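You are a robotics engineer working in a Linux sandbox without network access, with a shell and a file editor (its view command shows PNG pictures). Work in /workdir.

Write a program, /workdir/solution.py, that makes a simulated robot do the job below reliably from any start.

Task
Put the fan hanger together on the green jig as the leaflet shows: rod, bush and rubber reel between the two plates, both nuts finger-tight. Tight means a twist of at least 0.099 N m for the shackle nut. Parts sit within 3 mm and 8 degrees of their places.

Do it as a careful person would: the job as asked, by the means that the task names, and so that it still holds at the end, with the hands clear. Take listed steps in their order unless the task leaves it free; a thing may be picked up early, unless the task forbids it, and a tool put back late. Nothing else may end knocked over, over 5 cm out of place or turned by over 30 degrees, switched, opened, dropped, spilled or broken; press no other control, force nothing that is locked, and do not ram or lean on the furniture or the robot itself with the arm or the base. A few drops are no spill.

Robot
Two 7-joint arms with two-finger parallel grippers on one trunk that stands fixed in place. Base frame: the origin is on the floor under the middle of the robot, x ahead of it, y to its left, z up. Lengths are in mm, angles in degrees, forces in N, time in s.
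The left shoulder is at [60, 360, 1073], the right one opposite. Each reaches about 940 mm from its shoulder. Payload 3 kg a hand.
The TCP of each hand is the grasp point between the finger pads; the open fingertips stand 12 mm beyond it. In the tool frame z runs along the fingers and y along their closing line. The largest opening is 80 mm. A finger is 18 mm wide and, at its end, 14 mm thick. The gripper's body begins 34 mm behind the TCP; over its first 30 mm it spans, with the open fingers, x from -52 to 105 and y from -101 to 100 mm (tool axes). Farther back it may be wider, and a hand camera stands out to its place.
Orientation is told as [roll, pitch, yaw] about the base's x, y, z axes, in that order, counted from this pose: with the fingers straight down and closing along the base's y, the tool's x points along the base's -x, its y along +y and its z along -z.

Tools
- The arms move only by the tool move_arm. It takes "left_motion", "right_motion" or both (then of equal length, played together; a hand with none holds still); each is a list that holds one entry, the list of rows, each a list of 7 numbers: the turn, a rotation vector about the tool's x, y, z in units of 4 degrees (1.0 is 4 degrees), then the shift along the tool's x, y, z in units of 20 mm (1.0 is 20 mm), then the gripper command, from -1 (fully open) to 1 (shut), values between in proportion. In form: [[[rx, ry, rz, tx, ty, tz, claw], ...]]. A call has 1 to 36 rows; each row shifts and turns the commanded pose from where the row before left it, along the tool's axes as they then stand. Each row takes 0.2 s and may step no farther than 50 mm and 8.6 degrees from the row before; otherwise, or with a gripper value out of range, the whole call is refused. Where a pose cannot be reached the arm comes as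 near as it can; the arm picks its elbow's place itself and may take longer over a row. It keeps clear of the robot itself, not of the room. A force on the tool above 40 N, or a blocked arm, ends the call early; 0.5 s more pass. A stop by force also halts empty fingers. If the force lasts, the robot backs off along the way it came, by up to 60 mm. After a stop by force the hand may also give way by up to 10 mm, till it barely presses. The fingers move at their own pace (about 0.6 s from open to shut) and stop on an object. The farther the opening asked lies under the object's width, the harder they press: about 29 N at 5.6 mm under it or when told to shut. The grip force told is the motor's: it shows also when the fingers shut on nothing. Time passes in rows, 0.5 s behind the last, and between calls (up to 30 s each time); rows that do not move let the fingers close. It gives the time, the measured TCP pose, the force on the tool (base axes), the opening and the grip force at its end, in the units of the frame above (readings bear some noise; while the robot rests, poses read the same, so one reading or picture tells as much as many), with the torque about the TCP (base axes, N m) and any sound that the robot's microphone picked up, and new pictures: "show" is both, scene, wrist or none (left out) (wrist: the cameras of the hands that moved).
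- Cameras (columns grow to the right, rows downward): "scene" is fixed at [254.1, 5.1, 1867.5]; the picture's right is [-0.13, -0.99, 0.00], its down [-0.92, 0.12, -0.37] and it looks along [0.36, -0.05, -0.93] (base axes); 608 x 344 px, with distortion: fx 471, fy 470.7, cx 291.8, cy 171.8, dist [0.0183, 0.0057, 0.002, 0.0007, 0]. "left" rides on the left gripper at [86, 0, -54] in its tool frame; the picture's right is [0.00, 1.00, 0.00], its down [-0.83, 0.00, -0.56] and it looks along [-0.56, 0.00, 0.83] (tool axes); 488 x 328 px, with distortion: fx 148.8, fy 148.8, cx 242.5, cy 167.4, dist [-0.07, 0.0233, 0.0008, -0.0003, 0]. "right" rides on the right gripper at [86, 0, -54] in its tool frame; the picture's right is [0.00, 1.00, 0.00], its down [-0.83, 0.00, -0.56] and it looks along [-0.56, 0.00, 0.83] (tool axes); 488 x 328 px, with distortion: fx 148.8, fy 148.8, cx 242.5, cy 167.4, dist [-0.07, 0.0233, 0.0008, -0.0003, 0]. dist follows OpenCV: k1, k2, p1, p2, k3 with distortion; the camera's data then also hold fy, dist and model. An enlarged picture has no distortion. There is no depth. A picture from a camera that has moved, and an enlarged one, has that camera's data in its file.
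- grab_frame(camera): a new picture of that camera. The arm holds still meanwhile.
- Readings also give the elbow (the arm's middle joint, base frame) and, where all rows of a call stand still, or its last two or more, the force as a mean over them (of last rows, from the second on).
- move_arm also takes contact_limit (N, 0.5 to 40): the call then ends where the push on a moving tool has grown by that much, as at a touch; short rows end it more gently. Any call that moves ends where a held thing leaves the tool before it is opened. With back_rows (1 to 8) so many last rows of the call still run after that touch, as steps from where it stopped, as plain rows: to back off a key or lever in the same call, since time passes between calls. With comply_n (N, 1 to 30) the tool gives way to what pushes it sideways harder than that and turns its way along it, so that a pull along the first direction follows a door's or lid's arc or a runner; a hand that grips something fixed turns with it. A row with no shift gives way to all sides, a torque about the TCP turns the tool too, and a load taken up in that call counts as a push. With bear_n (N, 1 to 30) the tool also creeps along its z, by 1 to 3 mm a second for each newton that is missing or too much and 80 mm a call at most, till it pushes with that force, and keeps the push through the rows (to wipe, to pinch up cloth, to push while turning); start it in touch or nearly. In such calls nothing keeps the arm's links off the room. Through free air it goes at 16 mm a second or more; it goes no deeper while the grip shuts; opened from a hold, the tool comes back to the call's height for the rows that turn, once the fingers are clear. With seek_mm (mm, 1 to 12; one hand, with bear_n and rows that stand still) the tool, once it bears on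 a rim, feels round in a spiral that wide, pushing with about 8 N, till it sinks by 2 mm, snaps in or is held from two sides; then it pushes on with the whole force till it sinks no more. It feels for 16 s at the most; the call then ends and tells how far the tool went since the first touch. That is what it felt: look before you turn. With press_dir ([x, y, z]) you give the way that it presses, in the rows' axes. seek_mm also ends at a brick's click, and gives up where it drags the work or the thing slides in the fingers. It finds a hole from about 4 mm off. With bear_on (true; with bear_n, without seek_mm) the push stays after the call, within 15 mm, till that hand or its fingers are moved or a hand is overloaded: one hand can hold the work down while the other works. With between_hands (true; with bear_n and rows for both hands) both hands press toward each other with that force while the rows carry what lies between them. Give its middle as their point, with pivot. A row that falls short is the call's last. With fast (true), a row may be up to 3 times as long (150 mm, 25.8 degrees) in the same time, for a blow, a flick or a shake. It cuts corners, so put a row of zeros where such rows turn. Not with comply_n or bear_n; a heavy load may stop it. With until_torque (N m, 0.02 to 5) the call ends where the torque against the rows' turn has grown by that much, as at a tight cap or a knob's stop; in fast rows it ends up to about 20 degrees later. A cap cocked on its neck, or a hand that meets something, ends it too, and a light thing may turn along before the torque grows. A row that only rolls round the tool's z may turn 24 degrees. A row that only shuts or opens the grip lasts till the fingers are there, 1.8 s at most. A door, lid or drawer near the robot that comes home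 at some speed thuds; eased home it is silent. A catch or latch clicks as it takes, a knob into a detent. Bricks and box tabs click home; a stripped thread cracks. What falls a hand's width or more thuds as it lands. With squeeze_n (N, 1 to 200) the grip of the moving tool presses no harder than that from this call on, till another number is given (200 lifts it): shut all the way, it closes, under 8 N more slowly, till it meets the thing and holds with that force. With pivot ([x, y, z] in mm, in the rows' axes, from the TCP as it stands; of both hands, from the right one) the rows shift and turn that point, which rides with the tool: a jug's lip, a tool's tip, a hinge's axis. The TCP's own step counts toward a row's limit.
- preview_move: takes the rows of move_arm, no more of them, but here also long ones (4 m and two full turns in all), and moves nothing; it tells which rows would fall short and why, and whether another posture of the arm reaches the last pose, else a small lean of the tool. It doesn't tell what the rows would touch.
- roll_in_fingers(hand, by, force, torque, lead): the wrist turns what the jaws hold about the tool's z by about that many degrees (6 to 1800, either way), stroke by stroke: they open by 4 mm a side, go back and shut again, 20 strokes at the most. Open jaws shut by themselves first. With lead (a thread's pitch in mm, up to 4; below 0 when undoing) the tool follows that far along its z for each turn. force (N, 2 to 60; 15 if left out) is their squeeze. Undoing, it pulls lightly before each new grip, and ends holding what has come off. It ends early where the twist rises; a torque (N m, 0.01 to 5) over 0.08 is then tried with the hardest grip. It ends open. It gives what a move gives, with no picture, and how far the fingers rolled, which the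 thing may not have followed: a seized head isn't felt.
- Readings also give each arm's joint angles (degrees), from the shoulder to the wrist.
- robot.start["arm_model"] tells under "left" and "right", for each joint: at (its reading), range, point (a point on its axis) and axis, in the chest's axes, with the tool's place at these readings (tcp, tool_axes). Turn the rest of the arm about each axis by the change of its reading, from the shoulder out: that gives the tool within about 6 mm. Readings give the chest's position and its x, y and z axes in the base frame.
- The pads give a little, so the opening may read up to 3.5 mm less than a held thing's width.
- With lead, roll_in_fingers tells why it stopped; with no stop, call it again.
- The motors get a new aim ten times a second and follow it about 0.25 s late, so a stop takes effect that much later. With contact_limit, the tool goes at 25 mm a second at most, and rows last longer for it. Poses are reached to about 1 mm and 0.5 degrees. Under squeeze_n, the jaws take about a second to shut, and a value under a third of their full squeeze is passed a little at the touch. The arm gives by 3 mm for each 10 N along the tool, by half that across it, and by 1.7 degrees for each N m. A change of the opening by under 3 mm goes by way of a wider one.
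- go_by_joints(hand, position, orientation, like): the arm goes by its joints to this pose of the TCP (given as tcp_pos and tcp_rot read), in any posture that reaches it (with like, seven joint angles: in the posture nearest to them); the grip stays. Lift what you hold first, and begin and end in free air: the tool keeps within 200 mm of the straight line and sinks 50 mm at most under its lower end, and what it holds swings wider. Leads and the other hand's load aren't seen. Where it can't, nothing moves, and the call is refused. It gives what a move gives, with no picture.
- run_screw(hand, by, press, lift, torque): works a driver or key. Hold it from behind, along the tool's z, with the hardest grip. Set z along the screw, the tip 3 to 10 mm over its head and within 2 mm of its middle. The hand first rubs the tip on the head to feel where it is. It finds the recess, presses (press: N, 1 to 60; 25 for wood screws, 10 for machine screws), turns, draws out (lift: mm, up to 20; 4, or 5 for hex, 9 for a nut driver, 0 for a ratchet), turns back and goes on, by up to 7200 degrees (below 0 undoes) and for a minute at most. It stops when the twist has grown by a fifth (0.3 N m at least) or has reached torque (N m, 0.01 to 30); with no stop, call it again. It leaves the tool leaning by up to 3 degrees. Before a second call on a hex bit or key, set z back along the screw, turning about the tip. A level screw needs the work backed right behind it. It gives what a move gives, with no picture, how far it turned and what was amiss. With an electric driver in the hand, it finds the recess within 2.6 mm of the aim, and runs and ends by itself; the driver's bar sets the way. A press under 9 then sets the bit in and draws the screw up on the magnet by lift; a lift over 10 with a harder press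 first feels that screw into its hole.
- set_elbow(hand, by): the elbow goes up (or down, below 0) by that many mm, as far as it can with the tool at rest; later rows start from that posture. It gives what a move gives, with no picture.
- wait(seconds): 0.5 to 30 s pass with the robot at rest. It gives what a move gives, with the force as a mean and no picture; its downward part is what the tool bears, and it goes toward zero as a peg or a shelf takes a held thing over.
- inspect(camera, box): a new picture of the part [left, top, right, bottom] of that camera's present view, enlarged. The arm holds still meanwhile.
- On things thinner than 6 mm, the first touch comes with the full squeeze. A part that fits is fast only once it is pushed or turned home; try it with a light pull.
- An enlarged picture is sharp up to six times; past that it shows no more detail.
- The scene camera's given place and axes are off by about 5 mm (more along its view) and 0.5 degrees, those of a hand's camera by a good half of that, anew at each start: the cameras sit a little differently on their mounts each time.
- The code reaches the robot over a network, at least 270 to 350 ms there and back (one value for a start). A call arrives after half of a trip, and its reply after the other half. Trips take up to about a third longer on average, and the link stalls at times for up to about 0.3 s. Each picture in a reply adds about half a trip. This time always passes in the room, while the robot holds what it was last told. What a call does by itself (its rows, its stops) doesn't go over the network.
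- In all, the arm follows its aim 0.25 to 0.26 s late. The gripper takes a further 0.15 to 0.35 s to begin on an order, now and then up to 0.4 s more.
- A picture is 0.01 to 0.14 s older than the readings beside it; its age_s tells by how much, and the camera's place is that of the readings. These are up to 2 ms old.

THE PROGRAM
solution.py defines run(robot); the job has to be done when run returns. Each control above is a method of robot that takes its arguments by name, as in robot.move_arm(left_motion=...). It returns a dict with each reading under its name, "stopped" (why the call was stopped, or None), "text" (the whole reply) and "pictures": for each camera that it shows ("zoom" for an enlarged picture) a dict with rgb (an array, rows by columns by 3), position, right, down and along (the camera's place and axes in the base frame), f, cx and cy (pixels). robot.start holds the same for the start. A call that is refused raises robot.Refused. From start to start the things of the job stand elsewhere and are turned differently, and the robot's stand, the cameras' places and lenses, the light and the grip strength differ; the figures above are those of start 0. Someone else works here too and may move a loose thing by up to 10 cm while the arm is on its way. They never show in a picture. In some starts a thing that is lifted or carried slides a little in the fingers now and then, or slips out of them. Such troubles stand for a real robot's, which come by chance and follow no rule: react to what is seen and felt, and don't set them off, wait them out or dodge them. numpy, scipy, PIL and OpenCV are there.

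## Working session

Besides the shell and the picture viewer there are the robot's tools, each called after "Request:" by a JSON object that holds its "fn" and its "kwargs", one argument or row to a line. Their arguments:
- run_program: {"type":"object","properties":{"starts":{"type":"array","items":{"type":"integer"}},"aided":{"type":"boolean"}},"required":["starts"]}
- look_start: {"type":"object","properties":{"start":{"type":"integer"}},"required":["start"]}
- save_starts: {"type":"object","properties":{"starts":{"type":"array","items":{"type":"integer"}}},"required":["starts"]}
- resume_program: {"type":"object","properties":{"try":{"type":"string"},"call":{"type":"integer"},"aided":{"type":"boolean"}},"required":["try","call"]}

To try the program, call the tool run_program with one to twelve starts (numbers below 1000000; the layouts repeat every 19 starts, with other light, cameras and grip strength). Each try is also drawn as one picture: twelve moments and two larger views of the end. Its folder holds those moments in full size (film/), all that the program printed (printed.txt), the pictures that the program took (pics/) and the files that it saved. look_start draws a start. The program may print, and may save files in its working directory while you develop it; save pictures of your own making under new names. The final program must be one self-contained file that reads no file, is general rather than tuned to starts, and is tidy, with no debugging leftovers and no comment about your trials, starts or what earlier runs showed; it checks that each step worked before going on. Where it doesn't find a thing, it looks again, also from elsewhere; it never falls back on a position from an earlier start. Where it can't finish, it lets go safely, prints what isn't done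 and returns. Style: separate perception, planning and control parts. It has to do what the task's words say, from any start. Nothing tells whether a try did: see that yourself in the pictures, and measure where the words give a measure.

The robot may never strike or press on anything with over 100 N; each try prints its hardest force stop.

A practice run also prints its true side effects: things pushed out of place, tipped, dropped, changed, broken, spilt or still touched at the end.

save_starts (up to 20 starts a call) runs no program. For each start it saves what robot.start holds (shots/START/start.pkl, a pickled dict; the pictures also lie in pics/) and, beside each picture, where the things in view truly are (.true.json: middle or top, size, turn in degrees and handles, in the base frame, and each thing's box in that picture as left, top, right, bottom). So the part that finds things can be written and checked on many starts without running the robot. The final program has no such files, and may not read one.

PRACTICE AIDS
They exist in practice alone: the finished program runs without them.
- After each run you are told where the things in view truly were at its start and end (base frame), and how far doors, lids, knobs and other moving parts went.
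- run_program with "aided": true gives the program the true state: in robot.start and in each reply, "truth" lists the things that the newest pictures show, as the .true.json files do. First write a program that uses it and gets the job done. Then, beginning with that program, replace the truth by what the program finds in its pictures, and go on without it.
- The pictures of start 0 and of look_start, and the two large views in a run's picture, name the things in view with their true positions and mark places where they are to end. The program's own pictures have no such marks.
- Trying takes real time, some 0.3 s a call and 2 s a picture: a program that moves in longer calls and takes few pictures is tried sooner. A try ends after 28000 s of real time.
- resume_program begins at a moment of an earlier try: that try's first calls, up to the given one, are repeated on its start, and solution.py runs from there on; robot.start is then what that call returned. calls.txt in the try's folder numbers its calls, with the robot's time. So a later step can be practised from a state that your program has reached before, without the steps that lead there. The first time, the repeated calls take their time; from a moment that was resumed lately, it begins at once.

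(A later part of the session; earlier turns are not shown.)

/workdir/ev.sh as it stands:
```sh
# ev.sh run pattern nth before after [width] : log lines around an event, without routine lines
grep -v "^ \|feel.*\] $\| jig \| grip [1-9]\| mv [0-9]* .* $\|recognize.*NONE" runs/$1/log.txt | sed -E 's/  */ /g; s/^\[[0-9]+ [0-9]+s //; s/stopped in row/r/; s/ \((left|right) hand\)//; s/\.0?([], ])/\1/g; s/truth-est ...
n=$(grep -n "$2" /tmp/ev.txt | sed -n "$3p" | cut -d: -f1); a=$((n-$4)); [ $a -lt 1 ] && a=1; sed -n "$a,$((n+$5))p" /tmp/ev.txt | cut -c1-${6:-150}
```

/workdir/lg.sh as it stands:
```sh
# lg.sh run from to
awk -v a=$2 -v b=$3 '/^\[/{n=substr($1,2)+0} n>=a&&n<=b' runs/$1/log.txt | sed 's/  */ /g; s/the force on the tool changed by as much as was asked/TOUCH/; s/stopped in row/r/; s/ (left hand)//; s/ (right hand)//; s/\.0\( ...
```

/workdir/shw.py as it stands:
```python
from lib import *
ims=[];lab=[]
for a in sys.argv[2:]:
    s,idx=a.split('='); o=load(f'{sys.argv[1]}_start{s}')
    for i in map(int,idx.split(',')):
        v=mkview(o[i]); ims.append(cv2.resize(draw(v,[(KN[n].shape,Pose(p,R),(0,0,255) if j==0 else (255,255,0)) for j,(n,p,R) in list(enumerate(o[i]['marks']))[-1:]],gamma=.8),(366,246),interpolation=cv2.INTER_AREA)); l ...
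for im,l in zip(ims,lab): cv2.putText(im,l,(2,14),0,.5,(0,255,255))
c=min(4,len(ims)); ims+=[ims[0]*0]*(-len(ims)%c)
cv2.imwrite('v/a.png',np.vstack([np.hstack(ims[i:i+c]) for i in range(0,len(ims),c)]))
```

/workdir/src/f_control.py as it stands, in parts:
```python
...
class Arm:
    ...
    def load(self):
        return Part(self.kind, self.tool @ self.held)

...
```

Request:
{"fn": "run_program", "kwargs": {
  "starts": [138,139,140,141,142,143,144,145,146,147,148,149],
  "aided": true
}}

```text
start 138: the program ran to its end; ended at 729 s after 364 calls; force stops 0; side effects: none; picture: runs/023_start138/film.png
truly, at the start (base frame, mm): white down rod middle [672.0, -53.0, 826.0], turned -77.0 degrees; shackle bolt middle [830.0, 3.0, 822.0], turned -165.0 degrees; shackle plate middle [760.0, 253.0, 817.0], turned -78.0 degrees; shackle bolt middle [795.0, 12.0, 827.0], turned -29.0 degrees; shackle plate middle [716.0, 244.0, 817.0], turned -78.0 degrees; brass reel bush middle [738.0, -103.0, 810.0], turned -32.0 degrees; rubber hanger reel middle [817.0, -206.0, 810.0], turned -97.0 degrees; shackle nut middle [730.0, 111.0, 804.0], turned 102.0 degrees; shackle nut middle [652.0, 86.0, 804.0], turned 69.0 degrees; wooden parts board middle [759.0, 253.0, 808.0], turned -78.0 degrees; wooden rod rest middle [672.0, -53.0, 812.0], turned -77.0 degrees
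truly, at the end (base frame, mm): white down rod middle [790.0, -54.0, 827.0], turned 90.0 degrees; shackle bolt middle [790.0, 100.0, 830.0], turned 142.0 degrees; shackle plate middle [790.0, 74.0, 838.0], turned -90.0 degrees; shackle bolt middle [790.0, 48.0, 830.0], turned -38.0 degrees; shackle plate middle [791.0, 74.0, 814.0], turned -90.0 degrees; brass reel bush middle [790.0, 100.0, 826.0], turned 34.0 degrees; rubber hanger reel middle [790.0, 101.0, 826.0], turned -70.0 degrees; shackle nut middle [790.0, 48.0, 844.0], turned -11.0 degrees; shackle nut middle [790.0, 100.0, 844.0], turned 44.0 degrees
The hanger is together and both nuts are tight.

start 139: the program ran to its end; ended at 4279 s after 664 calls; force stops 0; side effects: none; picture: runs/023_start139/film.png
truly, at the start (base frame, mm): white down rod middle [616.0, -126.0, 826.0], turned -90.0 degrees; shackle bolt middle [580.0, 281.0, 822.0], turned -64.0 degrees; shackle plate middle [695.0, 170.0, 817.0], turned -100.0 degrees; shackle bolt middle [530.0, 235.0, 822.0], turned 35.0 degrees; shackle plate middle [650.0, 178.0, 817.0], turned -100.0 degrees; brass reel bush middle [537.0, -170.0, 810.0], turned 143.0 degrees; rubber hanger reel middle [745.0, -269.0, 810.0], turned 45.0 degrees; shackle nut middle [529.0, 77.0, 804.0], turned 81.0 degrees; shackle nut middle [591.0, 29.0, 804.0], turned -79.0 degrees; wooden rod rest middle [616.0, -126.0, 812.0], turned -90.0 degrees; wooden parts board middle [693.0, 170.0, 808.0], turned -100.0 degrees; wound stator middle [898.0, 358.0, 879.0], turned 100.0 degrees; hanger leaflet middle [758.0, -564.0, 933.0], turned -104.0 degrees; burnt stator middle [895.0, -215.0, 919.0], turned 90.0 degrees; scorched rotor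 ring middle [895.0, -215.0, 865.0], turned 110.0 degrees; beige motor cover middle [903.0, 175.0, 817.0], turned 90.0 degrees
truly, at the end (base frame, mm): white down rod middle [690.0, -103.0, 827.0], turned -90.0 degrees; shackle bolt middle [690.0, -2.0, 830.0], turned -91.0 degrees; shackle plate middle [714.0, 165.0, 816.0], turned -100.0 degrees; shackle bolt middle [690.0, 50.0, 830.0], turned -31.0 degrees; shackle plate middle [690.0, 24.0, 814.0], turned -91.0 degrees; brass reel bush middle [690.0, 50.0, 826.0], turned -176.0 degrees; rubber hanger reel middle [690.0, 50.0, 826.0], turned 83.0 degrees; shackle nut middle [529.0, 77.0, 804.0], turned 81.0 degrees; shackle nut middle [591.0, 29.0, 804.0], turned -79.0 degrees; hanger leaflet middle [758.0, -564.0, 933.0], turned -104.0 degrees
Trying again: the rod is not in the fingers
Trying again: the plate is not in the fingers
Trying again: the plate is not in the fingers
Trying again: the hand met something over the plate
Trying again: the plate is not where it was seen
Trying again: the plate is not where it was seen
Trying again: the plate is not where it was seen
Trying again: the plate is not where it was seen
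Trying again: the plate is not where it was seen
Giving up: the plate is not where it was seen
Not done: upper plate not fitted, outer nut not fitted, inner nut not fitted, outer nut not tight, inner nut not tight

start 140: the program ran to its end; ended at 873 s after 364 calls; force stops 0; side effects: hg reel is still touched; picture: runs/023_start140/film.png
truly, at the start (base frame, mm): white down rod middle [543.0, -162.0, 826.0], turned -85.0 degrees; shackle bolt middle [623.0, 52.0, 805.0], turned 79.0 degrees; shackle plate middle [712.0, 236.0, 817.0], turned -73.0 degrees; shackle bolt middle [600.0, 285.0, 822.0], turned -4.0 degrees; shackle plate middle [669.0, 223.0, 817.0], turned -73.0 degrees; brass reel bush middle [628.0, -217.0, 810.0], turned -73.0 degrees; rubber hanger reel middle [752.0, -240.0, 810.0], turned 142.0 degrees; shackle nut middle [595.0, 97.0, 804.0], turned -65.0 degrees; shackle nut middle [546.0, 34.0, 804.0], turned -130.0 degrees; wooden rod rest middle [543.0, -162.0, 812.0], turned -85.0 degrees; wooden parts board middle [710.0, 236.0, 808.0], turned -73.0 degrees; wound stator middle [898.0, 358.0, 879.0], turned 100.0 degrees; burnt stator middle [895.0, -215.0, 919.0], turned 90.0 degrees; grey motor cover middle [898.0, 358.0, 818.0], turned 90.0 degrees; scorched rotor ring middle [895.0, -215.0, 865.0], turned 110.0 degrees; beige motor cover middle [903.0, 175.0, 817.0], turned 90.0 degrees
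truly, at the end (base frame, mm): white down rod middle [543.0, -162.0, 826.0], turned -85.0 degrees; shackle bolt middle [690.0, 50.0, 830.0], turned -150.0 degrees; shackle plate middle [690.0, 25.0, 814.0], turned -90.0 degrees; shackle bolt middle [690.0, -2.0, 830.0], turned -30.0 degrees; shackle plate middle [669.0, 223.0, 817.0], turned -73.0 degrees; brass reel bush middle [690.0, 51.0, 826.0], turned -125.0 degrees; rubber hanger reel middle [704.0, -59.0, 877.0], turned 115.0 degrees; shackle nut middle [595.0, 97.0, 804.0], turned -65.0 degrees; shackle nut middle [546.0, 34.0, 804.0], turned -130.0 degrees; spent capacitor middle [855.0, -70.0, 827.0], turned -130.0 degrees; wooden rod rest middle [543.0, -162.0, 812.0], turned -85.0 degrees; spent capacitor middle [905.0, -90.0, 827.0], turned 160.0 degrees; burnt stator middle [895.0, -215.0, 919.0], turned 90.0 degrees; scorched rotor ring middle [895.0, -215.0, 865.0], turned 110.0 degrees; scorched rotor ring middle [895.0, -215.0, 839.0], turned 100.0 degrees; spent capacitor middle [950.0, -80.0, 827.0], turned 90.0 degrees
Trying again: the bolt is not in the fingers
Trying again: the bolt is not where it was seen
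Trying again: the right arm fell short
Trying again: the right arm fell short
Trying again: the right arm fell short
Trying again: the bush is not in the fingers
Trying again: the right arm fell short
Trying again: the right arm fell short
Trying again: the right arm fell short
Trying again: the right arm fell short
Trying again: the right arm fell short
Trying again: the right arm fell short
Trying again: the right arm fell short
Trying again: the right arm fell short
Trying again: the right arm fell short
Trying again: the right arm fell short
Giving up: the right arm fell short
Trying again: the right arm fell short
Trying again: the right arm fell short
Trying again: the right arm fell short
Trying again: the right arm fell short
Trying again: the right arm fell short
Trying again: the right arm fell short
Trying again: the right arm fell short
Trying again: the right arm fell short
Giving up: the right arm fell short
Not done: reel not fitted, rod not fitted, upper plate not fitted, outer nut not fitted, inner nut not fitted, outer nut not tight, inner nut not tight

start 141: the program ran to its end; ended at 761 s after 371 calls; force stops 0; side effects: none; picture: runs/023_start141/film.png
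truly, at the start (base frame, mm): white down rod middle [654.0, -142.0, 826.0], turned -80.0 degrees; shackle bolt middle [786.0, 139.0, 822.0], turned 73.0 degrees; shackle plate middle [709.0, 293.0, 817.0], turned -113.0 degrees; shackle bolt middle [866.0, 19.0, 822.0], turned 93.0 degrees; shackle plate middle [667.0, 311.0, 817.0], turned -113.0 degrees; brass reel bush middle [717.0, -152.0, 810.0], turned -126.0 degrees; rubber hanger reel middle [846.0, -218.0, 810.0], turned -95.0 degrees; shackle nut middle [729.0, 165.0, 804.0], turned 116.0 degrees; shackle nut middle [640.0, 150.0, 804.0], turned -56.0 degrees; wooden rod rest middle [654.0, -142.0, 812.0], turned -80.0 degrees; wooden parts board middle [707.0, 294.0, 808.0], turned -113.0 degrees; burnt stator middle [995.0, -165.0, 919.0], turned 90.0 degrees; hanger leaflet middle [858.0, -515.0, 933.0], turned -104.0 degrees; scorched rotor ring middle [995.0, -165.0, 865.0], turned 110.0 degrees; scorched rotor ring middle [995.0, -165.0, 839.0], turned 100.0 degrees
truly, at the end (base frame, mm): white down rod middle [790.0, -54.0, 826.0], turned 90.0 degrees; shackle bolt middle [790.0, 100.0, 830.0], turned 23.0 degrees; shackle plate middle [790.0, 74.0, 838.0], turned -91.0 degrees; shackle bolt middle [790.0, 48.0, 830.0], turned 142.0 degrees; shackle plate middle [790.0, 74.0, 814.0], turned -90.0 degrees; brass reel bush middle [790.0, 100.0, 826.0], turned -137.0 degrees; rubber hanger reel middle [791.0, 100.0, 826.0], turned -37.0 degrees; shackle nut middle [790.0, 48.0, 844.0], turned 45.0 degrees; shackle nut middle [790.0, 100.0, 844.0], turned -43.0 degrees
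The hanger is together and both nuts are tight.

start 142: the program ran to its end; ended at 771 s after 377 calls; force stops 0; side effects: none; picture: runs/023_start142/film.png
truly, at the start (base frame, mm): white down rod middle [529.0, -150.0, 826.0], turned -92.0 degrees; shackle bolt middle [710.0, 13.0, 822.0], turned 165.0 degrees; shackle plate middle [641.0, 252.0, 817.0], turned -94.0 degrees; shackle bolt middle [580.0, -43.0, 822.0], turned -68.0 degrees; shackle plate middle [596.0, 256.0, 817.0], turned -94.0 degrees; brass reel bush middle [473.0, -276.0, 810.0], turned -95.0 degrees; rubber hanger reel middle [624.0, -279.0, 810.0], turned -108.0 degrees; shackle nut middle [490.0, 78.0, 804.0], turned 68.0 degrees; shackle nut middle [561.0, 74.0, 804.0], turned 12.0 degrees; wooden rod rest middle [529.0, -150.0, 812.0], turned -92.0 degrees; wooden parts board middle [639.0, 253.0, 808.0], turned -94.0 degrees; burnt stator middle [845.0, -215.0, 919.0], turned 90.0 degrees; scorched rotor ring middle [845.0, -215.0, 865.0], turned 110.0 degrees; scorched rotor ring middle [845.0, -215.0, 839.0], turned 100.0 degrees; spent capacitor middle [805.0, -70.0, 827.0], turned -130.0 degrees; scorched rotor ring middle [845.0, -215.0, 813.0], turned 90.0 degrees
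truly, at the end (base frame, mm): white down rod middle [640.0, -104.0, 826.0], turned -90.0 degrees; shackle bolt middle [640.0, -2.0, 830.0], turned 142.0 degrees; shackle plate middle [640.0, 24.0, 838.0], turned -90.0 degrees; shackle bolt middle [640.0, 50.0, 830.0], turned -157.0 degrees; shackle plate middle [640.0, 25.0, 815.0], turned -89.0 degrees; brass reel bush middle [640.0, 50.0, 826.0], turned -59.0 degrees; rubber hanger reel middle [640.0, 50.0, 826.0], turned -17.0 degrees; shackle nut middle [640.0, 50.0, 844.0], turned 37.0 degrees; shackle nut middle [640.0, -2.0, 844.0], turned -119.0 degrees; hanger leaflet middle [710.0, -565.0, 933.0], turned -103.0 degrees
The hanger is together and both nuts are tight.

start 143: the program ran to its end; ended at 769 s after 374 calls; force stops 0; side effects: none; picture: runs/023_start143/film.png
truly, at the start (base frame, mm): white down rod middle [663.0, -99.0, 826.0], turned -87.0 degrees; shackle bolt middle [599.0, 7.0, 822.0], turned -19.0 degrees; shackle plate middle [686.0, 235.0, 817.0], turned -81.0 degrees; shackle bolt middle [747.0, -44.0, 827.0], turned -40.0 degrees; shackle plate middle [642.0, 228.0, 817.0], turned -81.0 degrees; brass reel bush middle [709.0, -266.0, 810.0], turned 3.0 degrees; rubber hanger reel middle [756.0, -288.0, 810.0], turned -103.0 degrees; shackle nut middle [722.0, 143.0, 804.0], turned 62.0 degrees; shackle nut middle [675.0, 130.0, 804.0], turned 59.0 degrees; wooden rod rest middle [663.0, -99.0, 812.0], turned -87.0 degrees; wooden parts board middle [685.0, 235.0, 808.0], turned -81.0 degrees; burnt stator middle [945.0, -215.0, 919.0], turned 90.0 degrees; scorched rotor ring middle [945.0, -215.0, 865.0], turned 110.0 degrees; hanger leaflet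 middle [775.0, -566.0, 933.0], turned -103.0 degrees; scorched rotor ring middle [945.0, -215.0, 839.0], turned 100.0 degrees; scorched rotor ring middle [945.0, -215.0, 813.0], turned 90.0 degrees
truly, at the end (base frame, mm): white down rod middle [740.0, -104.0, 826.0], turned 90.0 degrees; shackle bolt middle [740.0, 50.0, 830.0], turned -38.0 degrees; shackle plate middle [740.0, 24.0, 838.0], turned -90.0 degrees; shackle bolt middle [740.0, -2.0, 830.0], turned -38.0 degrees; shackle plate middle [741.0, 24.0, 814.0], turned -90.0 degrees; brass reel bush middle [740.0, 50.0, 826.0], turned 112.0 degrees; rubber hanger reel middle [740.0, 51.0, 826.0], turned -31.0 degrees; shackle nut middle [740.0, -2.0, 844.0], turned -14.0 degrees; shackle nut middle [740.0, 50.0, 844.0], turned 76.0 degrees; hanger leaflet middle [775.0, -566.0, 933.0], turned -103.0 degrees
The hanger is together and both nuts are tight.

start 144: the program ran to its end; ended at 782 s after 395 calls; force stops 0; side effects: none; picture: runs/023_start144/film.png
truly, at the start (base frame, mm): white down rod middle [690.0, -36.0, 826.0], turned -62.0 degrees; shackle bolt middle [828.0, 310.0, 822.0], turned 169.0 degrees; shackle plate middle [707.0, 295.0, 817.0], turned -90.0 degrees; shackle bolt middle [621.0, 178.0, 822.0], turned -37.0 degrees; shackle plate middle [662.0, 295.0, 817.0], turned -90.0 degrees; brass reel bush middle [667.0, -233.0, 810.0], turned -112.0 degrees; rubber hanger reel middle [660.0, -180.0, 810.0], turned -95.0 degrees; shackle nut middle [706.0, 171.0, 804.0], turned 61.0 degrees; shackle nut middle [763.0, 211.0, 804.0], turned 102.0 degrees; wooden parts board middle [705.0, 295.0, 808.0], turned -90.0 degrees; wooden rod rest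 middle [690.0, -36.0, 812.0], turned -62.0 degrees
truly, at the end (base frame, mm): white down rod middle [790.0, -3.0, 826.0], turned -90.0 degrees; shackle bolt middle [790.0, 98.0, 830.0], turned 142.0 degrees; shackle plate middle [790.0, 124.0, 838.0], turned -90.0 degrees; shackle bolt middle [790.0, 150.0, 830.0], turned -97.0 degrees; shackle plate middle [790.0, 124.0, 814.0], turned -89.0 degrees; brass reel bush middle [790.0, 150.0, 826.0], turned -132.0 degrees; rubber hanger reel middle [790.0, 150.0, 826.0], turned -164.0 degrees; shackle nut middle [790.0, 150.0, 844.0], turned 23.0 degrees; shackle nut middle [790.0, 98.0, 844.0], turned 12.0 degrees
The hanger is together and both nuts are tight.

start 145: the program ran to its end; ended at 813 s after 392 calls; force stops 0; side effects: none; picture: runs/023_start145/film.png
truly, at the start (base frame, mm): white down rod middle [660.0, -196.0, 826.0], turned -97.0 degrees; shackle bolt middle [597.0, -158.0, 822.0], turned -148.0 degrees; shackle plate middle [749.0, 203.0, 817.0], turned -73.0 degrees; shackle bolt middle [569.0, -7.0, 822.0], turned -146.0 degrees; shackle plate middle [706.0, 189.0, 817.0], turned -73.0 degrees; brass reel bush middle [611.0, -323.0, 810.0], turned 23.0 degrees; rubber hanger reel middle [757.0, -298.0, 810.0], turned 92.0 degrees; shackle nut middle [691.0, -54.0, 804.0], turned 90.0 degrees; shackle nut middle [658.0, -29.0, 804.0], turned -144.0 degrees; wooden rod rest middle [660.0, -196.0, 812.0], turned -97.0 degrees; wooden parts board middle [748.0, 202.0, 808.0], turned -73.0 degrees; burnt stator middle [945.0, -265.0, 919.0], turned 90.0 degrees; wound stator middle [948.0, 308.0, 879.0], turned 100.0 degrees; spent capacitor middle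 [905.0, -120.0, 827.0], turned -130.0 degrees; scorched rotor ring middle [945.0, -265.0, 865.0], turned 110.0 degrees; scorched rotor ring middle [945.0, -265.0, 839.0], turned 100.0 degrees
truly, at the end (base frame, mm): white down rod middle [740.0, -153.0, 826.0], turned 90.0 degrees; shackle bolt middle [740.0, 0.0, 830.0], turned -158.0 degrees; shackle plate middle [740.0, -25.0, 838.0], turned -91.0 degrees; shackle bolt middle [740.0, -52.0, 830.0], turned -158.0 degrees; shackle plate middle [741.0, -26.0, 814.0], turned -90.0 degrees; brass reel bush middle [740.0, 1.0, 826.0], turned 120.0 degrees; rubber hanger reel middle [740.0, 1.0, 826.0], turned -153.0 degrees; shackle nut middle [740.0, -52.0, 844.0], turned -41.0 degrees; shackle nut middle [740.0, 0.0, 844.0], turned 87.0 degrees
Trying again: the rod is not in the fingers
The hanger is together and both nuts are tight.

start 146: the program ran to its end; ended at 1076 s after 521 calls; force stops 0; side effects: none; picture: runs/023_start146/film.png
truly, at the start (base frame, mm): white down rod middle [531.0, -54.0, 826.0], turned -92.0 degrees; shackle bolt middle [726.0, 258.0, 822.0], turned -96.0 degrees; shackle plate middle [575.0, 331.0, 817.0], turned -89.0 degrees; shackle bolt middle [640.0, 228.0, 822.0], turned -15.0 degrees; shackle plate middle [530.0, 331.0, 817.0], turned -89.0 degrees; brass reel bush middle [612.0, -173.0, 810.0], turned -84.0 degrees; rubber hanger reel middle [728.0, -171.0, 810.0], turned -90.0 degrees; shackle nut middle [663.0, 280.0, 804.0], turned 83.0 degrees; shackle nut middle [588.0, 138.0, 804.0], turned 65.0 degrees; wooden parts board middle [573.0, 331.0, 808.0], turned -89.0 degrees; wooden rod rest middle [531.0, -54.0, 812.0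], turned -92.0 degrees; burnt stator middle [895.0, -115.0, 919.0], turned 90.0 degrees; scorched rotor ring middle [895.0, -115.0, 865.0], turned 110.0 degrees; hanger leaflet middle [758.0, -464.0, 933.0], turned -104.0 degrees; scorched rotor ring middle [895.0, -115.0, 839.0], turned 100.0 degrees; scorched rotor ring middle [895.0, -115.0, 813.0], turned 90.0 degrees
truly, at the end (base frame, mm): white down rod middle [690.0, -4.0, 826.0], turned -90.0 degrees; shackle bolt middle [690.0, 98.0, 830.0], turned -98.0 degrees; shackle plate middle [690.0, 124.0, 838.0], turned -91.0 degrees; shackle bolt middle [690.0, 150.0, 830.0], turned -37.0 degrees; shackle plate middle [691.0, 125.0, 814.0], turned -90.0 degrees; brass reel bush middle [690.0, 150.0, 826.0], turned -165.0 degrees; rubber hanger reel middle [691.0, 150.0, 826.0], turned 24.0 degrees; shackle nut middle [690.0, 98.0, 844.0], turned -52.0 degrees; shackle nut middle [690.0, 150.0, 844.0], turned -46.0 degrees; wooden parts board middle [573.0, 331.0, 808.0], turned -89.0 degrees; hanger leaflet middle [758.0, -464.0, 933.0], turned -104.0 degrees
Trying again: the bolt is not in the fingers
Trying again: the bush is not in the fingers
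Trying again: the bush is not in the fingers
Trying again: the rod is not in the fingers
The hanger is together and both nuts are tight.

start 147: the program ran to its end; ended at 935 s after 433 calls; force stops 0; side effects: none; picture: runs/023_start147/film.png
truly, at the start (base frame, mm): white down rod middle [704.0, -43.0, 826.0], turned -84.0 degrees; shackle bolt middle [808.0, 304.0, 822.0], turned -164.0 degrees; shackle plate middle [703.0, 287.0, 817.0], turned -94.0 degrees; shackle bolt middle [808.0, 193.0, 822.0], turned 34.0 degrees; shackle plate middle [659.0, 290.0, 817.0], turned -94.0 degrees; brass reel bush middle [650.0, -222.0, 810.0], turned -73.0 degrees; rubber hanger reel middle [806.0, -150.0, 810.0], turned -119.0 degrees; shackle nut middle [649.0, 68.0, 804.0], turned 56.0 degrees; shackle nut middle [674.0, 155.0, 804.0], turned 114.0 degrees; wooden rod rest middle [704.0, -43.0, 812.0], turned -84.0 degrees; wooden parts board middle [702.0, 287.0, 808.0], turned -94.0 degrees; burnt stator middle [995.0, -115.0, 919.0], turned 90.0 degrees; scorched rotor ring middle [995.0, -115.0, 865.0], turned 110.0 degrees; scorched rotor ring middle [995.0, -115.0, 839.0], turned 100.0 degrees; spent capacitor middle [955.0, 30.0, 827.0], turned -130.0 degrees; scorched rotor ring middle [995.0, -115.0, 813.0], turned 90.0 degrees
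truly, at the end (base frame, mm): white down rod middle [790.0, -4.0, 826.0], turned -90.0 degrees; shackle bolt middle [790.0, 98.0, 830.0], turned -158.0 degrees; shackle plate middle [790.0, 124.0, 838.0], turned -90.0 degrees; shackle bolt middle [790.0, 150.0, 830.0], turned 23.0 degrees; shackle plate middle [790.0, 124.0, 814.0], turned -89.0 degrees; brass reel bush middle [790.0, 150.0, 826.0], turned -110.0 degrees; rubber hanger reel middle [790.0, 150.0, 826.0], turned -136.0 degrees; shackle nut middle [790.0, 98.0, 844.0], turned -91.0 degrees; shackle nut middle [790.0, 150.0, 844.0], turned 100.0 degrees
Trying again: the bolt is not in the fingers
Trying again: the plate is not in the fingers
The hanger is together and both nuts are tight.

start 148: the program ran to its end; ended at 853 s after 394 calls; force stops 0; side effects: none; picture: runs/023_start148/film.png
truly, at the start (base frame, mm): white down rod middle [558.0, -46.0, 826.0], turned -80.0 degrees; shackle bolt middle [565.0, 114.0, 822.0], turned 170.0 degrees; shackle plate middle [653.0, 249.0, 817.0], turned -94.0 degrees; shackle bolt middle [710.0, 104.0, 822.0], turned 38.0 degrees; shackle plate middle [608.0, 252.0, 817.0], turned -94.0 degrees; brass reel bush middle [629.0, -263.0, 810.0], turned 2.0 degrees; rubber hanger reel middle [696.0, -228.0, 810.0], turned -140.0 degrees; shackle nut middle [499.0, 58.0, 804.0], turned 1.0 degrees; shackle nut middle [474.0, 0.0, 804.0], turned 126.0 degrees; wooden parts board middle [652.0, 249.0, 808.0], turned -94.0 degrees; burnt stator middle [845.0, -165.0, 919.0], turned 90.0 degrees; wooden rod rest middle [558.0, -46.0, 812.0], turned -80.0 degrees; scorched rotor ring middle [845.0, -165.0, 865.0], turned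 110.0 degrees; beige motor cover middle [853.0, 225.0, 817.0], turned 90.0 degrees; scorched rotor ring middle [845.0, -165.0, 839.0], turned 100.0 degrees; wound stator middle [848.0, 408.0, 879.0], turned 100.0 degrees
truly, at the end (base frame, mm): white down rod middle [640.0, -53.0, 827.0], turned -90.0 degrees; shackle bolt middle [640.0, 100.0, 830.0], turned 143.0 degrees; shackle plate middle [640.0, 75.0, 814.0], turned -90.0 degrees; shackle bolt middle [640.0, 48.0, 830.0], turned 22.0 degrees; shackle plate middle [640.0, 74.0, 838.0], turned -90.0 degrees; brass reel bush middle [640.0, 100.0, 826.0], turned 113.0 degrees; rubber hanger reel middle [639.0, 100.0, 826.0], turned 177.0 degrees; shackle nut middle [640.0, 100.0, 844.0], turned -63.0 degrees; shackle nut middle [640.0, 48.0, 844.0], turned 62.0 degrees; hanger leaflet middle [708.0, -514.0, 933.0], turned -104.0 degrees
Trying again: the rod is not in the fingers
The hanger is together and both nuts are tight.

start 149: the program ran to its end; ended at 782 s after 377 calls; force stops 0; side effects: none; picture: runs/023_start149/film.png
truly, at the start (base frame, mm): white down rod middle [625.0, -64.0, 826.0], turned -112.0 degrees; shackle bolt middle [664.0, 108.0, 822.0], turned 109.0 degrees; shackle plate middle [733.0, 227.0, 817.0], turned -107.0 degrees; shackle bolt middle [775.0, 394.0, 822.0], turned -73.0 degrees; shackle plate middle [690.0, 240.0, 817.0], turned -107.0 degrees; brass reel bush middle [616.0, -249.0, 810.0], turned -114.0 degrees; rubber hanger reel middle [753.0, -218.0, 810.0], turned -93.0 degrees; shackle nut middle [618.0, 218.0, 804.0], turned 40.0 degrees; shackle nut middle [614.0, 131.0, 804.0], turned 100.0 degrees; wooden rod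 rest middle [625.0, -64.0, 812.0], turned -112.0 degrees; wooden parts board middle [731.0, 227.0, 808.0], turned -107.0 degrees; burnt stator middle [945.0, -165.0, 919.0], turned 90.0 degrees; scorched rotor ring middle [945.0, -165.0, 865.0], turned 110.0 degrees; hanger leaflet middle [808.0, -514.0, 933.0], turned -104.0 degrees; scorched rotor ring middle [945.0, -165.0, 839.0], turned 100.0 degrees
truly, at the end (base frame, mm): white down rod middle [740.0, -54.0, 827.0], turned -90.0 degrees; shackle bolt middle [740.0, 100.0, 830.0], turned 83.0 degrees; shackle plate middle [740.0, 74.0, 838.0], turned -89.0 degrees; shackle bolt middle [740.0, 48.0, 830.0], turned -98.0 degrees; shackle plate middle [740.0, 75.0, 815.0], turned -90.0 degrees; brass reel bush middle [740.0, 100.0, 826.0], turned -156.0 degrees; rubber hanger reel middle [740.0, 100.0, 826.0], turned -21.0 degrees; shackle nut middle [739.0, 48.0, 844.0], turned 14.0 degrees; shackle nut middle [739.0, 100.0, 844.0], turned 90.0 degrees
The hanger is together and both nuts are tight.
```

```bash
cd /workdir; grep -E "SHORT|SETBACK|STEP| plan | hover|TEXT| mv " runs/023_start140/log.txt | sed -E 's/ +/ /g; s/([0-9]\.[0-9])[0-9]+/\1/g' | cut -c1-230 | sed -n '1,62p'
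```

```text
[44 93s p25] STEP outer bolt
[44 93s p25] plan 3.7s bolt right relay [604. -8. 800.9] cost 47 [611.4 54.9 815.3] yaw -17 lean -23 
[46 132s p26] plan 1.6s bolt right relay [604. -8. 800.9] cost 46 [611.2 56. 815.3] yaw -17 lean -23 
[54 148s p27] SETBACK the bolt is not in the fingers
[57 160s p27] SHORT left [586.7 38.1 1056.1] yaw -0 lean -0 want [586.7 38.5 1060. ] yaw 0 lean 0 151.4 76.4 [-88.5 -29.9 109.5 102.9 29.9 69. 12.1]
[63 164s p32] STEP outer bolt
[63 164s p32] plan 4.7s bolt left relay [581.8 -8. 806.5] cost 92 [588.4 64.7 812.7] yaw -77 lean 0 ((0, 0, 2.6), 0, 0)
[65 195s p33] plan 3.2s bolt left relay [581.8 -8. 806.5] cost 93 [587.2 65.7 813. ] yaw -77 lean 0 ((0, 0, 2.6), 0, 0)
[73 213s p34] hover [607.7 -27.1 879.8] yaw -80 lean 4 o 13.1
[78 225s p35] plan 2.7s bolt left relay [620. -72. 800.9] cost 41 [601.3 7.5 815.4] yaw -80 lean -20 
[80 230s p36] plan 1.0s bolt left relay [620. -72. 800.9] cost 41 [602.4 4.5 815.6] yaw -78 lean -23 
[88 252s p37] hover [622.4 -68.4 904.8] yaw 70 lean 58 o 6.6
[93 262s p38] plan 0.6s bolt left direct cost 2 [620. -72. 837.] yaw -65 lean 0 
[95 270s p39] SETBACK the bolt is not where it was seen
[104 281s p45] STEP outer bolt
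[104 281s p45] plan 7.6s bolt left relay [612. -16. 800.9] cost 78 [604.2 -94.3 812.8] yaw -123 lean 0 
[106 314s p46] plan 3.9s bolt left relay [612. -16. 800.9] cost 74 [603.2 -93.7 812.8] yaw -123 lean 0 
[114 334s p47] hover [613.3 -25.8 881.6] yaw -80 lean -3 o 6.6
[119 345s p48] plan 4.4s bolt right relay [620. -80. 800.9] cost 70 [614.1 -28. 818.4] yaw -260 lean -20 
[122 361s p49] plan 2.1s bolt right relay [620. -80. 800.9] cost 64 [613. -28.4 818.4] yaw -260 lean -20 
[125 368s p50] plan 2.8s bolt right relay [620. -80. 800.9] cost 70 [613.1 -28.3 815.4] yaw -259 lean -20 
[133 389s p51] hover [618.7 -72.5 902.6] yaw -269 lean 67 o 6.2
[138 400s p52] plan 0.7s bolt right direct cost 2 [620. -80. 837.] yaw 60 lean 0 
[140 404s p53] plan 0.4s bolt right direct cost 1 [618.7 -79.5 837. ] yaw 55 lean 0 
[148 419s p54] hover [689. 49.5 905. ] yaw 75 lean -0 o 7.2
[157 432s p58] STEP inner bolt
[157 432s p58] plan 0.6s bolt left direct cost 4 [601.4 284.1 837. ] yaw -47 lean 0 
[160 444s p59] plan 0.4s bolt left direct cost 1 [600.6 284.5 837. ] yaw -50 lean 0 
[168 460s p60] hover [689.4 -2.6 904.1] yaw -75 lean 0 o 7.1
[177 473s p64] STEP lower plate
[177 473s p64] plan 0.6s plate left direct cost 27 [713.1 235.3 822.5] yaw -73 lean 0 
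[179 477s p65] plan 0.4s plate left direct cost 25 [711.7 237. 822.5] yaw -73 lean 0 
[187 493s p66] hover [689.5 24.2 879. ] yaw -90 lean -0 o 25.2
[196 508s p70] STEP bush
[196 508s p70] plan 2.4s bush right direct cost 17 [626.9 -216.5 815. ] yaw 52 lean 0 
[199 522s p71] plan 1.4s bush right direct cost 13 [627.7 -216.5 815. ] yaw 50 lean 0 
[207 539s p72] SHORT right [680.1 8. 881.4] yaw 71 lean 0 want [689.7 50.2 882.6] yaw 75 lean 0 50.7 -2.9 [163.8 -85.4 -92.8 78.4 -85.1 88.4 -9. ]
[207 539s p72] SETBACK the right arm fell short
[209 544s p72] hover [628.9 -216.5 882.8] yaw 50 lean 0 o 11.0
[215 556s p73] STEP bush
[215 556s p73] plan 2.2s bush right direct cost 12 [627.8 -216.7 815. ] yaw 50 lean 0 
[217 561s p74] plan 1.7s bush right direct cost 13 [626.6 -215.9 815. ] yaw 48 lean 0 
[225 578s p75] SHORT right [678.5 8.7 881.2] yaw 83 lean 0 want [689.8 50. 882. ] yaw 90 lean -0 50.3 11.9 [163.8 -89.3 -88.7 78.3 -89.4 91.9 -21.2]
[225 578s p75] SETBACK the right arm fell short
[227 583s p75] hover [628.1 -216.5 880.3] yaw 48 lean -0 o 10.7
[233 595s p76] STEP bush
[233 595s p76] plan 2.4s bush right direct cost 12 [627. -216.3 815. ] yaw 48 lean 0 
[235 600s p77] plan 1.5s bush right direct cost 13 [626.4 -216.8 815. ] yaw 46 lean 0 
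[243 617s p78] SHORT right [678.8 9.9 881.5] yaw 70 lean 0 want [689.8 50.6 882.2] yaw 75 lean 0 49.9 -3.0 [163.9 -87.9 -90.2 78.3 -87.8 90.5 -8.3]
[243 617s p78] SETBACK the right arm fell short
[245 622s p78] hover [628. -217.8 882.2] yaw 46 lean 0 o 10.9
[251 635s p79] STEP bush
[251 635s p79] plan 2.3s bush right direct cost 12 [626.7 -216.5 815. ] yaw 46 lean 0 
[253 639s p80] plan 1.9s bush right direct cost 13 [626.8 -216.4 815. ] yaw 55 lean 0 
[261 657s p81] mv 13 [672.4, -10.4, 881.8] [0.2, 0.1, 70.2] F [0.2, 0.0, -1.2] [-0.1, -0.0, -0.0] o 0.1 stopped in row 10 (right hand): the held thing left the tool
[262 658s p81] SETBACK the bush is not in the fingers
[271 668s p87] STEP bush
[271 668s p87] plan 8.0s bush right direct cost 23 [647.7 -128.4 821.8] yaw -15 lean 0 
[273 686s p88] plan 5.0s bush right direct cost 21 [647.7 -128.4 821.8] yaw -9 lean 0 
[281 707s p89] SHORT right [681.1 12. 887.8] yaw 57 lean -1 want [689.8 50.2 889.5] yaw 75 lean -1 51.4 -2.7 [163.8 -87.6 -89.9 77.9 -86.7 89.7 4.7]
[281 707s p89] SETBACK the right arm fell short
[283 710s p89] hover [611.8 -16.3 889.5] yaw 60 lean -1 o 10.9
```

```bash
cd /workdir && sh ev.sh 023_start139 "STEP upper plate" 1 0 45 190 | grep -v "changes"
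```

```text
p73] STEP upper plate
p73] plan 0.6s plate left direct cost 25 [694.7 170.3 822.5] yaw -99 lean 0 
p74] locate plate [693.92 170.56 816 ][-0 0 80.5] moved [-0.83 0.29 -0 ] [0.86] d [1.1 -0.6 -0.5] yaw -100 tilt 0
p74] plan 0.1s plate left direct cost 24 [693.9 170.6 822.5] yaw -99 lean 0 
p75] locate plate [694.14 170.44 815.6 ][-0 0 80.1] moved [0.22 -0.12 -0.4 ] [0.83] d [0.9 -0.4 -0.1] yaw -100 tilt 0
p75] grip 0 25.2 32 jump [-0.5 0.1 -0.1] F [-0.1 -0.2 0.8]
p75] let go, mouth [692.75 169.76 870 ]
p75] SETBACK the plate is not in the fingers
p75] LOOK FOR plate [693 170 825] [694 170 817] [689 25 837]
p83] recognize 37s plate [742 195 810] [710.85 166.9 815.27][0.3 0.5 77.5] tilt 1 [0.82, 0.81] d [-0.9 -0.9 0.2] yaw -102 tilt 0
p83] STEP upper plate
p83] plan 0.9s plate left direct cost 42 [710.5 167 826.9] yaw -103 lean 0 
p84] locate plate [709.29 166.47 815.27][0.3 0.5 77.9] moved [-1.56 -0.42 -0 ] [0.87] d [0.7 -0.5 0.2] yaw -102 tilt 0
p84] plan 0.8s plate left direct cost 39 [708.9 166.6 826.9] yaw -102 lean 0 
p85] locate plate [709.58 166.56 815.76][-1 0.1 77.4] moved [0.29 0.09 0.5 ] [0.85] d [0.4 -0.6 -0.3] yaw -102 tilt 0
p85] grip 0 24.8 31.3 jump [0 0 0.1] F [0.6 -0.2 -0.1]
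p85] mv 7 [710.5, 166.2, 879] [7.1, 0.5, -102.3] F [0.4, 0.1, 0.2] [-0.03, 0, 0.02] o 0.1 r 7: the held thing left the tool
p85] let go, mouth [711.7 166.04 867.19]
p85] SETBACK the plate is not in the fingers
p85] LOOK FOR plate [710 166 825] [710 167 817] [689 25 837]
p137] recognize 40s plate [670 -170 810] [676.07 -161.92 800.66][0.6 1.6 89.5] tilt 2 [0.75, 0.75] d [13.9 185.9 11.8] yaw -91 tilt 0
p137] STEP upper plate
p137] plan 2.8s plate right relay [540 -72 800] cost 253 [669.4 -161.8 814.1] yaw -1 lean -10 ((0, 0, 2.5), 90, -6)
p138] locate plate [677.36 -162.41 800.66][0.6 1.6 90.1] moved [1.29 -0.49 0 ] [0.55] d [12.6 186.4 11.8] yaw -91 tilt 0
p138] plan 2.5s plate right relay [540 -72 800] cost 299 [670.7 -162.3 814.1] yaw 0 lean -10 ((0, 0, 2.5), 90, -6)
p138] feel [671 -162.3 843.8] yaw 0 lean -10 err [0.3 0 13.7] F [0.1 0.7 -0.5] TOUCH
p138] SETBACK the hand met something over the plate
p138] LOOK FOR plate [671 -162 825] [677 -162 802] [690 24 837]
p156] recognize 33s plate [716 138 810] [672.77 109.71 807.3 ][38.1 0.1 170.5] tilt 38 [0.74, 0.71] d [41.1 54.4 7.5] yaw -100 tilt 45
p156] STEP upper plate
p156] plan 2.4s plate left relay [572 144 800] cost 70 [673.2 112.6 818.1] yaw -100 lean -20 ((0, 0, 2.5), 90, 0)
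p157] locate plate NONE [672.77 109.71 807.3 ][-38.1 -0.1 -9.5] [([714, 165, 816], -100, 45), ([690, 24, 814], -91, 0)]
p157] SETBACK the plate is not where it was seen
```

```bash
cd /workdir && grep "recognize" runs/023_start139/log.txt | sed -E 's/ +/ /g' | cut -c1-110 | sed -n '2,16p'; grep -c recognize runs/023_start139/log.txt; grep "recognize" runs/023_start139/log.txt | grep -v NONE | sed -E 's/ +/ /g' | cut -c1-130; tail -1 runs/023_start139/log.txt; sed -n 60,62p runs/023_start140/calls.txt | cut -c1-300; python3 shw.py 023 139=85,90,92,94,96,137,156,157
```

```text
[217 497s p82] recognize 37s plate [754. -8. 810.] NONE [([710.0, 166.0, 817.0], -102.0, 0), ([690.0, 24.0, 81
[218 497s p83] recognize 37s plate [742. 195. 810.] [710.85 166.9 815.27][0.3 0.5 77.5] tilt 1 [0.82, 0.81] tr
[238 590s p92] recognize 37s plate [757. -7. 810.] NONE [([714.0, 165.0, 816.0], -100.0, 45), ([690.0, 24.0, 8
[239 590s p93] recognize 37s plate [723. 177. 810.] NONE [([714.0, 165.0, 816.0], -100.0, 45), ([690.0, 24.0, 
[240 590s p94] recognize 39s plate [621. -55. 810.] NONE [([714.0, 165.0, 816.0], -100.0, 45), ([690.0, 24.0, 
[241 590s p95] recognize 38s plate [710. 166. 825.] NONE [([714.0, 165.0, 816.0], -100.0, 45), ([690.0, 24.0, 
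[242 590s p96] recognize 36s plate [689. 25. 837.] NONE [([714.0, 165.0, 816.0], -100.0, 45), ([690.0, 24.0, 8
[251 750s p103] recognize 33s plate [757. -3. 810.] NONE [([714.0, 165.0, 816.0], -100.0, 45), ([690.0, 24.0, 
[252 750s p104] recognize 34s plate [726. 182. 810.] NONE [([714.0, 165.0, 816.0], -100.0, 45), ([690.0, 24.0,
[253 750s p105] recognize 35s plate [805. 229. 810.] NONE [([714.0, 165.0, 816.0], -100.0, 45), ([690.0, 24.0,
[254 750s p106] recognize 34s plate [710. 166. 825.] NONE [([714.0, 165.0, 816.0], -100.0, 45), ([690.0, 24.0,
[255 750s p107] recognize 34s plate [689. 25. 837.] NONE [([714.0, 165.0, 816.0], -100.0, 45), ([690.0, 24.0, 
[262 911s p111] recognize 34s plate [624. -212. 810.] NONE [([714.0, 165.0, 816.0], -100.0, 45), ([690.0, 24.0
[267 949s p114] recognize 33s plate [653. 179. 810.] NONE [([714.0, 165.0, 816.0], -100.0, 45), ([690.0, 24.0,
[275 993s p119] recognize 33s plate [719. 150. 810.] NONE [([714.0, 165.0, 816.0], -100.0, 45), ([690.0, 24.0,
108
[163 367s p64] recognize 33s rod [650. -49. 810.] [653.18 -106.81 808.2 ][52.8 0.4 92.3] tilt 53 [0.96, 0.94] truth-est [-1.2 0.8 
[218 497s p83] recognize 37s plate [742. 195. 810.] [710.85 166.9 815.27][0.3 0.5 77.5] tilt 1 [0.82, 0.81] truth-est [-0.9 -0.9 0
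[300 1229s p137] recognize 40s plate [670. -170. 810.] [676.07 -161.92 800.66][0.6 1.6 89.5] tilt 2 [0.75, 0.75] truth-est [13.9 1
[327 1440s p156] recognize 33s plate [716. 138. 810.] [672.77 109.71 807.3 ][38.1 0.1 170.5] tilt 38 [0.74, 0.71] truth-est [41.1 
[500 2984s p280] recognize 43s plate [718. 148. 810.] [672.67 108.87 808.83][43. -0.1 170.6] tilt 43 [0.71, 0.78] truth-est [41.2 
[530 3226s p303] recognize 32s plate [724. 175. 810.] [710.94 163.12 822.56][35.2 2.2 79.2] tilt 35 [0.76, 0.71] truth-est [2.2 2.
[659 4207s p394] recognize 29s plate [717. 137. 810.] [675.37 114.46 802.19][37.8 -0. 170.7] tilt 38 [0.75, 0.76] truth-est [38.5 
[664 4279s p395] END 7803.698945045471 4113.636604076
60 161.0 s inspect
61 161.4 s inspect
62 164.0 s move_arm
```

View /workdir/v/a.png

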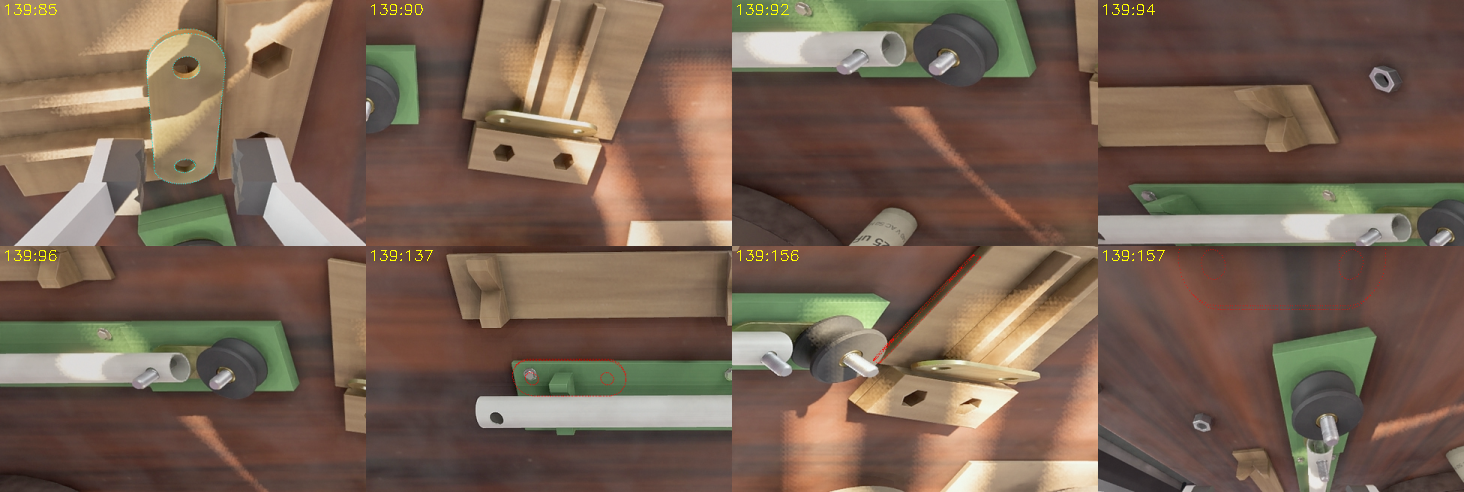

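```bash
cd /workdir && sh lg.sh 023_start140 46 56 170; sh lg.sh 023_start140 83 95 170; sh lg.sh 023_start140 133 140 170; python3 - <<'E'
import pickle,numpy as np
s=pickle.load(open('/workdir/shots/0/start.pkl','rb'))
m=s['arm_model']['right']; print(m)
E
```

```text
[46 132s p26] locate bolt [644.14 45.65 806.5 ][94. 0. -107.4] moved [-0.23 0.96 0. ] [0.84] truth-est [-0.1 -0.3 0. ] yaw 79.0 tilt 94
[46 132s p26] plan 1.6s bolt right relay [604. -8. 800.9] cost 46 [611.2 56. 815.3] yaw -17 lean -23 
[48 139s p26] feel [611.2 56.2 831.7] yaw -18 lean -23 err [-0. 0.2 0.4] F [0.1 1. -0.7] 
[49 139s p27] locate bolt [643.98 45.72 806.82][94. 0. -107.7] moved [-0.16 0.07 0.32] [0.8] truth-est [0.1 -0.4 -0.3] yaw 79.0 tilt 94
[50 141s p27] feel [611.1 56.3 833.2] yaw -18 lean -23 err [-0. 0.1 0. ] F [-1. -0.4 0.3] 
[51 143s p27] feel [610.4 56.2 815.2] yaw -18 lean -23 err [-0.7 -0. -0.4] F [-0.6 -0.3 0.3] 
[52 144s p27] grip 0.0 6.5 21.8 jump [0.3 0.3 1.6] F [-0.8 0.1 3.5]
[53 147s p27] let go, mouth [644.09 44.9 869.46]
[54 148s p27] grip 20.9 21.1 0.1 jump [0.1 0.1 0. ] F [0.4 -0.1 0.2]
[54 148s p27] SETBACK the bolt is not in the fingers
[55 149s p27] LOOK FOR bolt [611. 56. 825.] [623. 52. 805.] [690. 50. 807.]
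[83 237s p37] locate bolt [609.51 -29.52 806.66][91.2 -0.8 -168.4] moved [0.03 -0.18 0.13] [0.49] truth-est [-0. -0.2 -1.2] yaw 12.0 tilt 94
[84 238s p37] feel [602.1 3.9 833.1] yaw -78 lean -24 err [-0.6 -0.6 -0.5] F [-0.5 0.3 -0.2] 
[85 240s p37] feel [602.9 5.8 815.6] yaw -79 lean -24 err [0.2 1.3 0.6] F [-0.4 0. 0.8] 
[86 242s p37] grip 0.0 6.6 22.0 jump [0. -0.1 0.3] F [0.4 0. -0.2]
[88 252s p37] hover [622.4 -68.4 904.8] yaw 70 lean 58 o 6.6
[89 252s p38] held bolt d [-9.04 0.15 8.74] [-0.02 10.3 -0.48] [0.83] truth-est [ 2.1 4.6 -10. ] yaw 151.0 tilt 12
[90 257s p38] feel [622. -63.7 840.7] yaw 71 lean 49 err [-0.9 0.1 -0.1] F [-0.4 0.2 -0.7] 
[91 259s p38] feel [622.3 -63.5 839.4] yaw 71 lean 49 err [-0.6 0.3 20.6] F [-0.6 -0.3 -0.2] TOUCH
[91 259s p38] let go, mouth [619.52 -71.92 809.54]
[92 260s p38] grip 20.9 21.3 0.1 jump [0. 0. 0.] F [0. 0.3 -0.6]
[93 262s p38] plan 0.6s bolt left direct cost 2 [620. -72. 837.] yaw -65 lean 0 
[95 270s p39] locate bolt NONE [620. -72. 800.][0. -0. 100.] [([609, -85, 805], 147, 94), ([600, 285, 822], -4, 0)]
[95 270s p39] SETBACK the bolt is not where it was seen
[133 389s p51] hover [618.7 -72.5 902.6] yaw -269 lean 67 o 6.2
[134 389s p52] held bolt d [-0.03 0.16 3.95] [-0.41 -0.11 0.88] [0.85] truth-est [0.3 0.1 -4.3] yaw -169.0 tilt 6
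[135 394s p52] feel [619.7 -72.9 841.3] yaw -269 lean 67 err [-0.6 -0.5 -0.6] F [0. -1.6 -0.8] 
[136 396s p52] feel [619.7 -72.3 836.1] yaw -269 lean 67 err [-0.6 0.1 16.2] F [0.6 0. 0. ] TOUCH
[136 396s p52] let go, mouth [619.3 -80.03 804.9 ]
[137 397s p52] grip 20.9 21.3 0.1 jump [0. 0. 0.] F [-0.1 0.6 0.7]
[138 400s p52] plan 0.7s bolt right direct cost 2 [620. -80. 837.] yaw 60 lean 0 
[140 404s p53] locate bolt [618.65 -79.48 800. ][ 0. -0. -109.7] moved [-1.35 0.52 0. ] [0.85] truth-est [0.3 -0.5 -0.2] yaw -170.0 tilt 0
[140 404s p53] plan 0.4s bolt right direct cost 1 [618.7 -79.5 837. ] yaw 55 lean 0 
{'at': [32.34, -17.73, 7.67, 131.07, 2.54, 66.54, 38.64], 'range': [[-164.0, 164.0], [-99.0, 99.0], [-164.0, 164.0], [6.0, 174.0], [-164.0, 164.0], [-33.0, 179.0], [-209.0, 119.0]], 'point': [[60.0, -360.0, 0.0], [60.0, -360.0, 0.0], [-21.3, -411.5, 301.0], [38.6, -360.5, 325.9], [337.1, -117.2, 248.6], [337.1, -117.2, 248.6], [405.8, -62.3, 141.6]], 'axis': [[0.0, 0.0, 1.0], [-0.535, 0.8449, 0.0], [-0.2573, -0.163, 0.9525], [-0.6376, 0.7693, -0.0407], [0.7165, 0.5728, -0.3982], [-0.6244, 0.7811, 0.0001], [-0.0001, 0.0, -1.0]], 'slides': [False, False, False, False, False, False, False], 'tcp': [405.8, -62.3, 41.6], 'tool_axes': [[-1.0, 0.0, 0.0001], [0.0, 1.0, 0.0], [-0.0001, 0.0, -1.0]]}
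```

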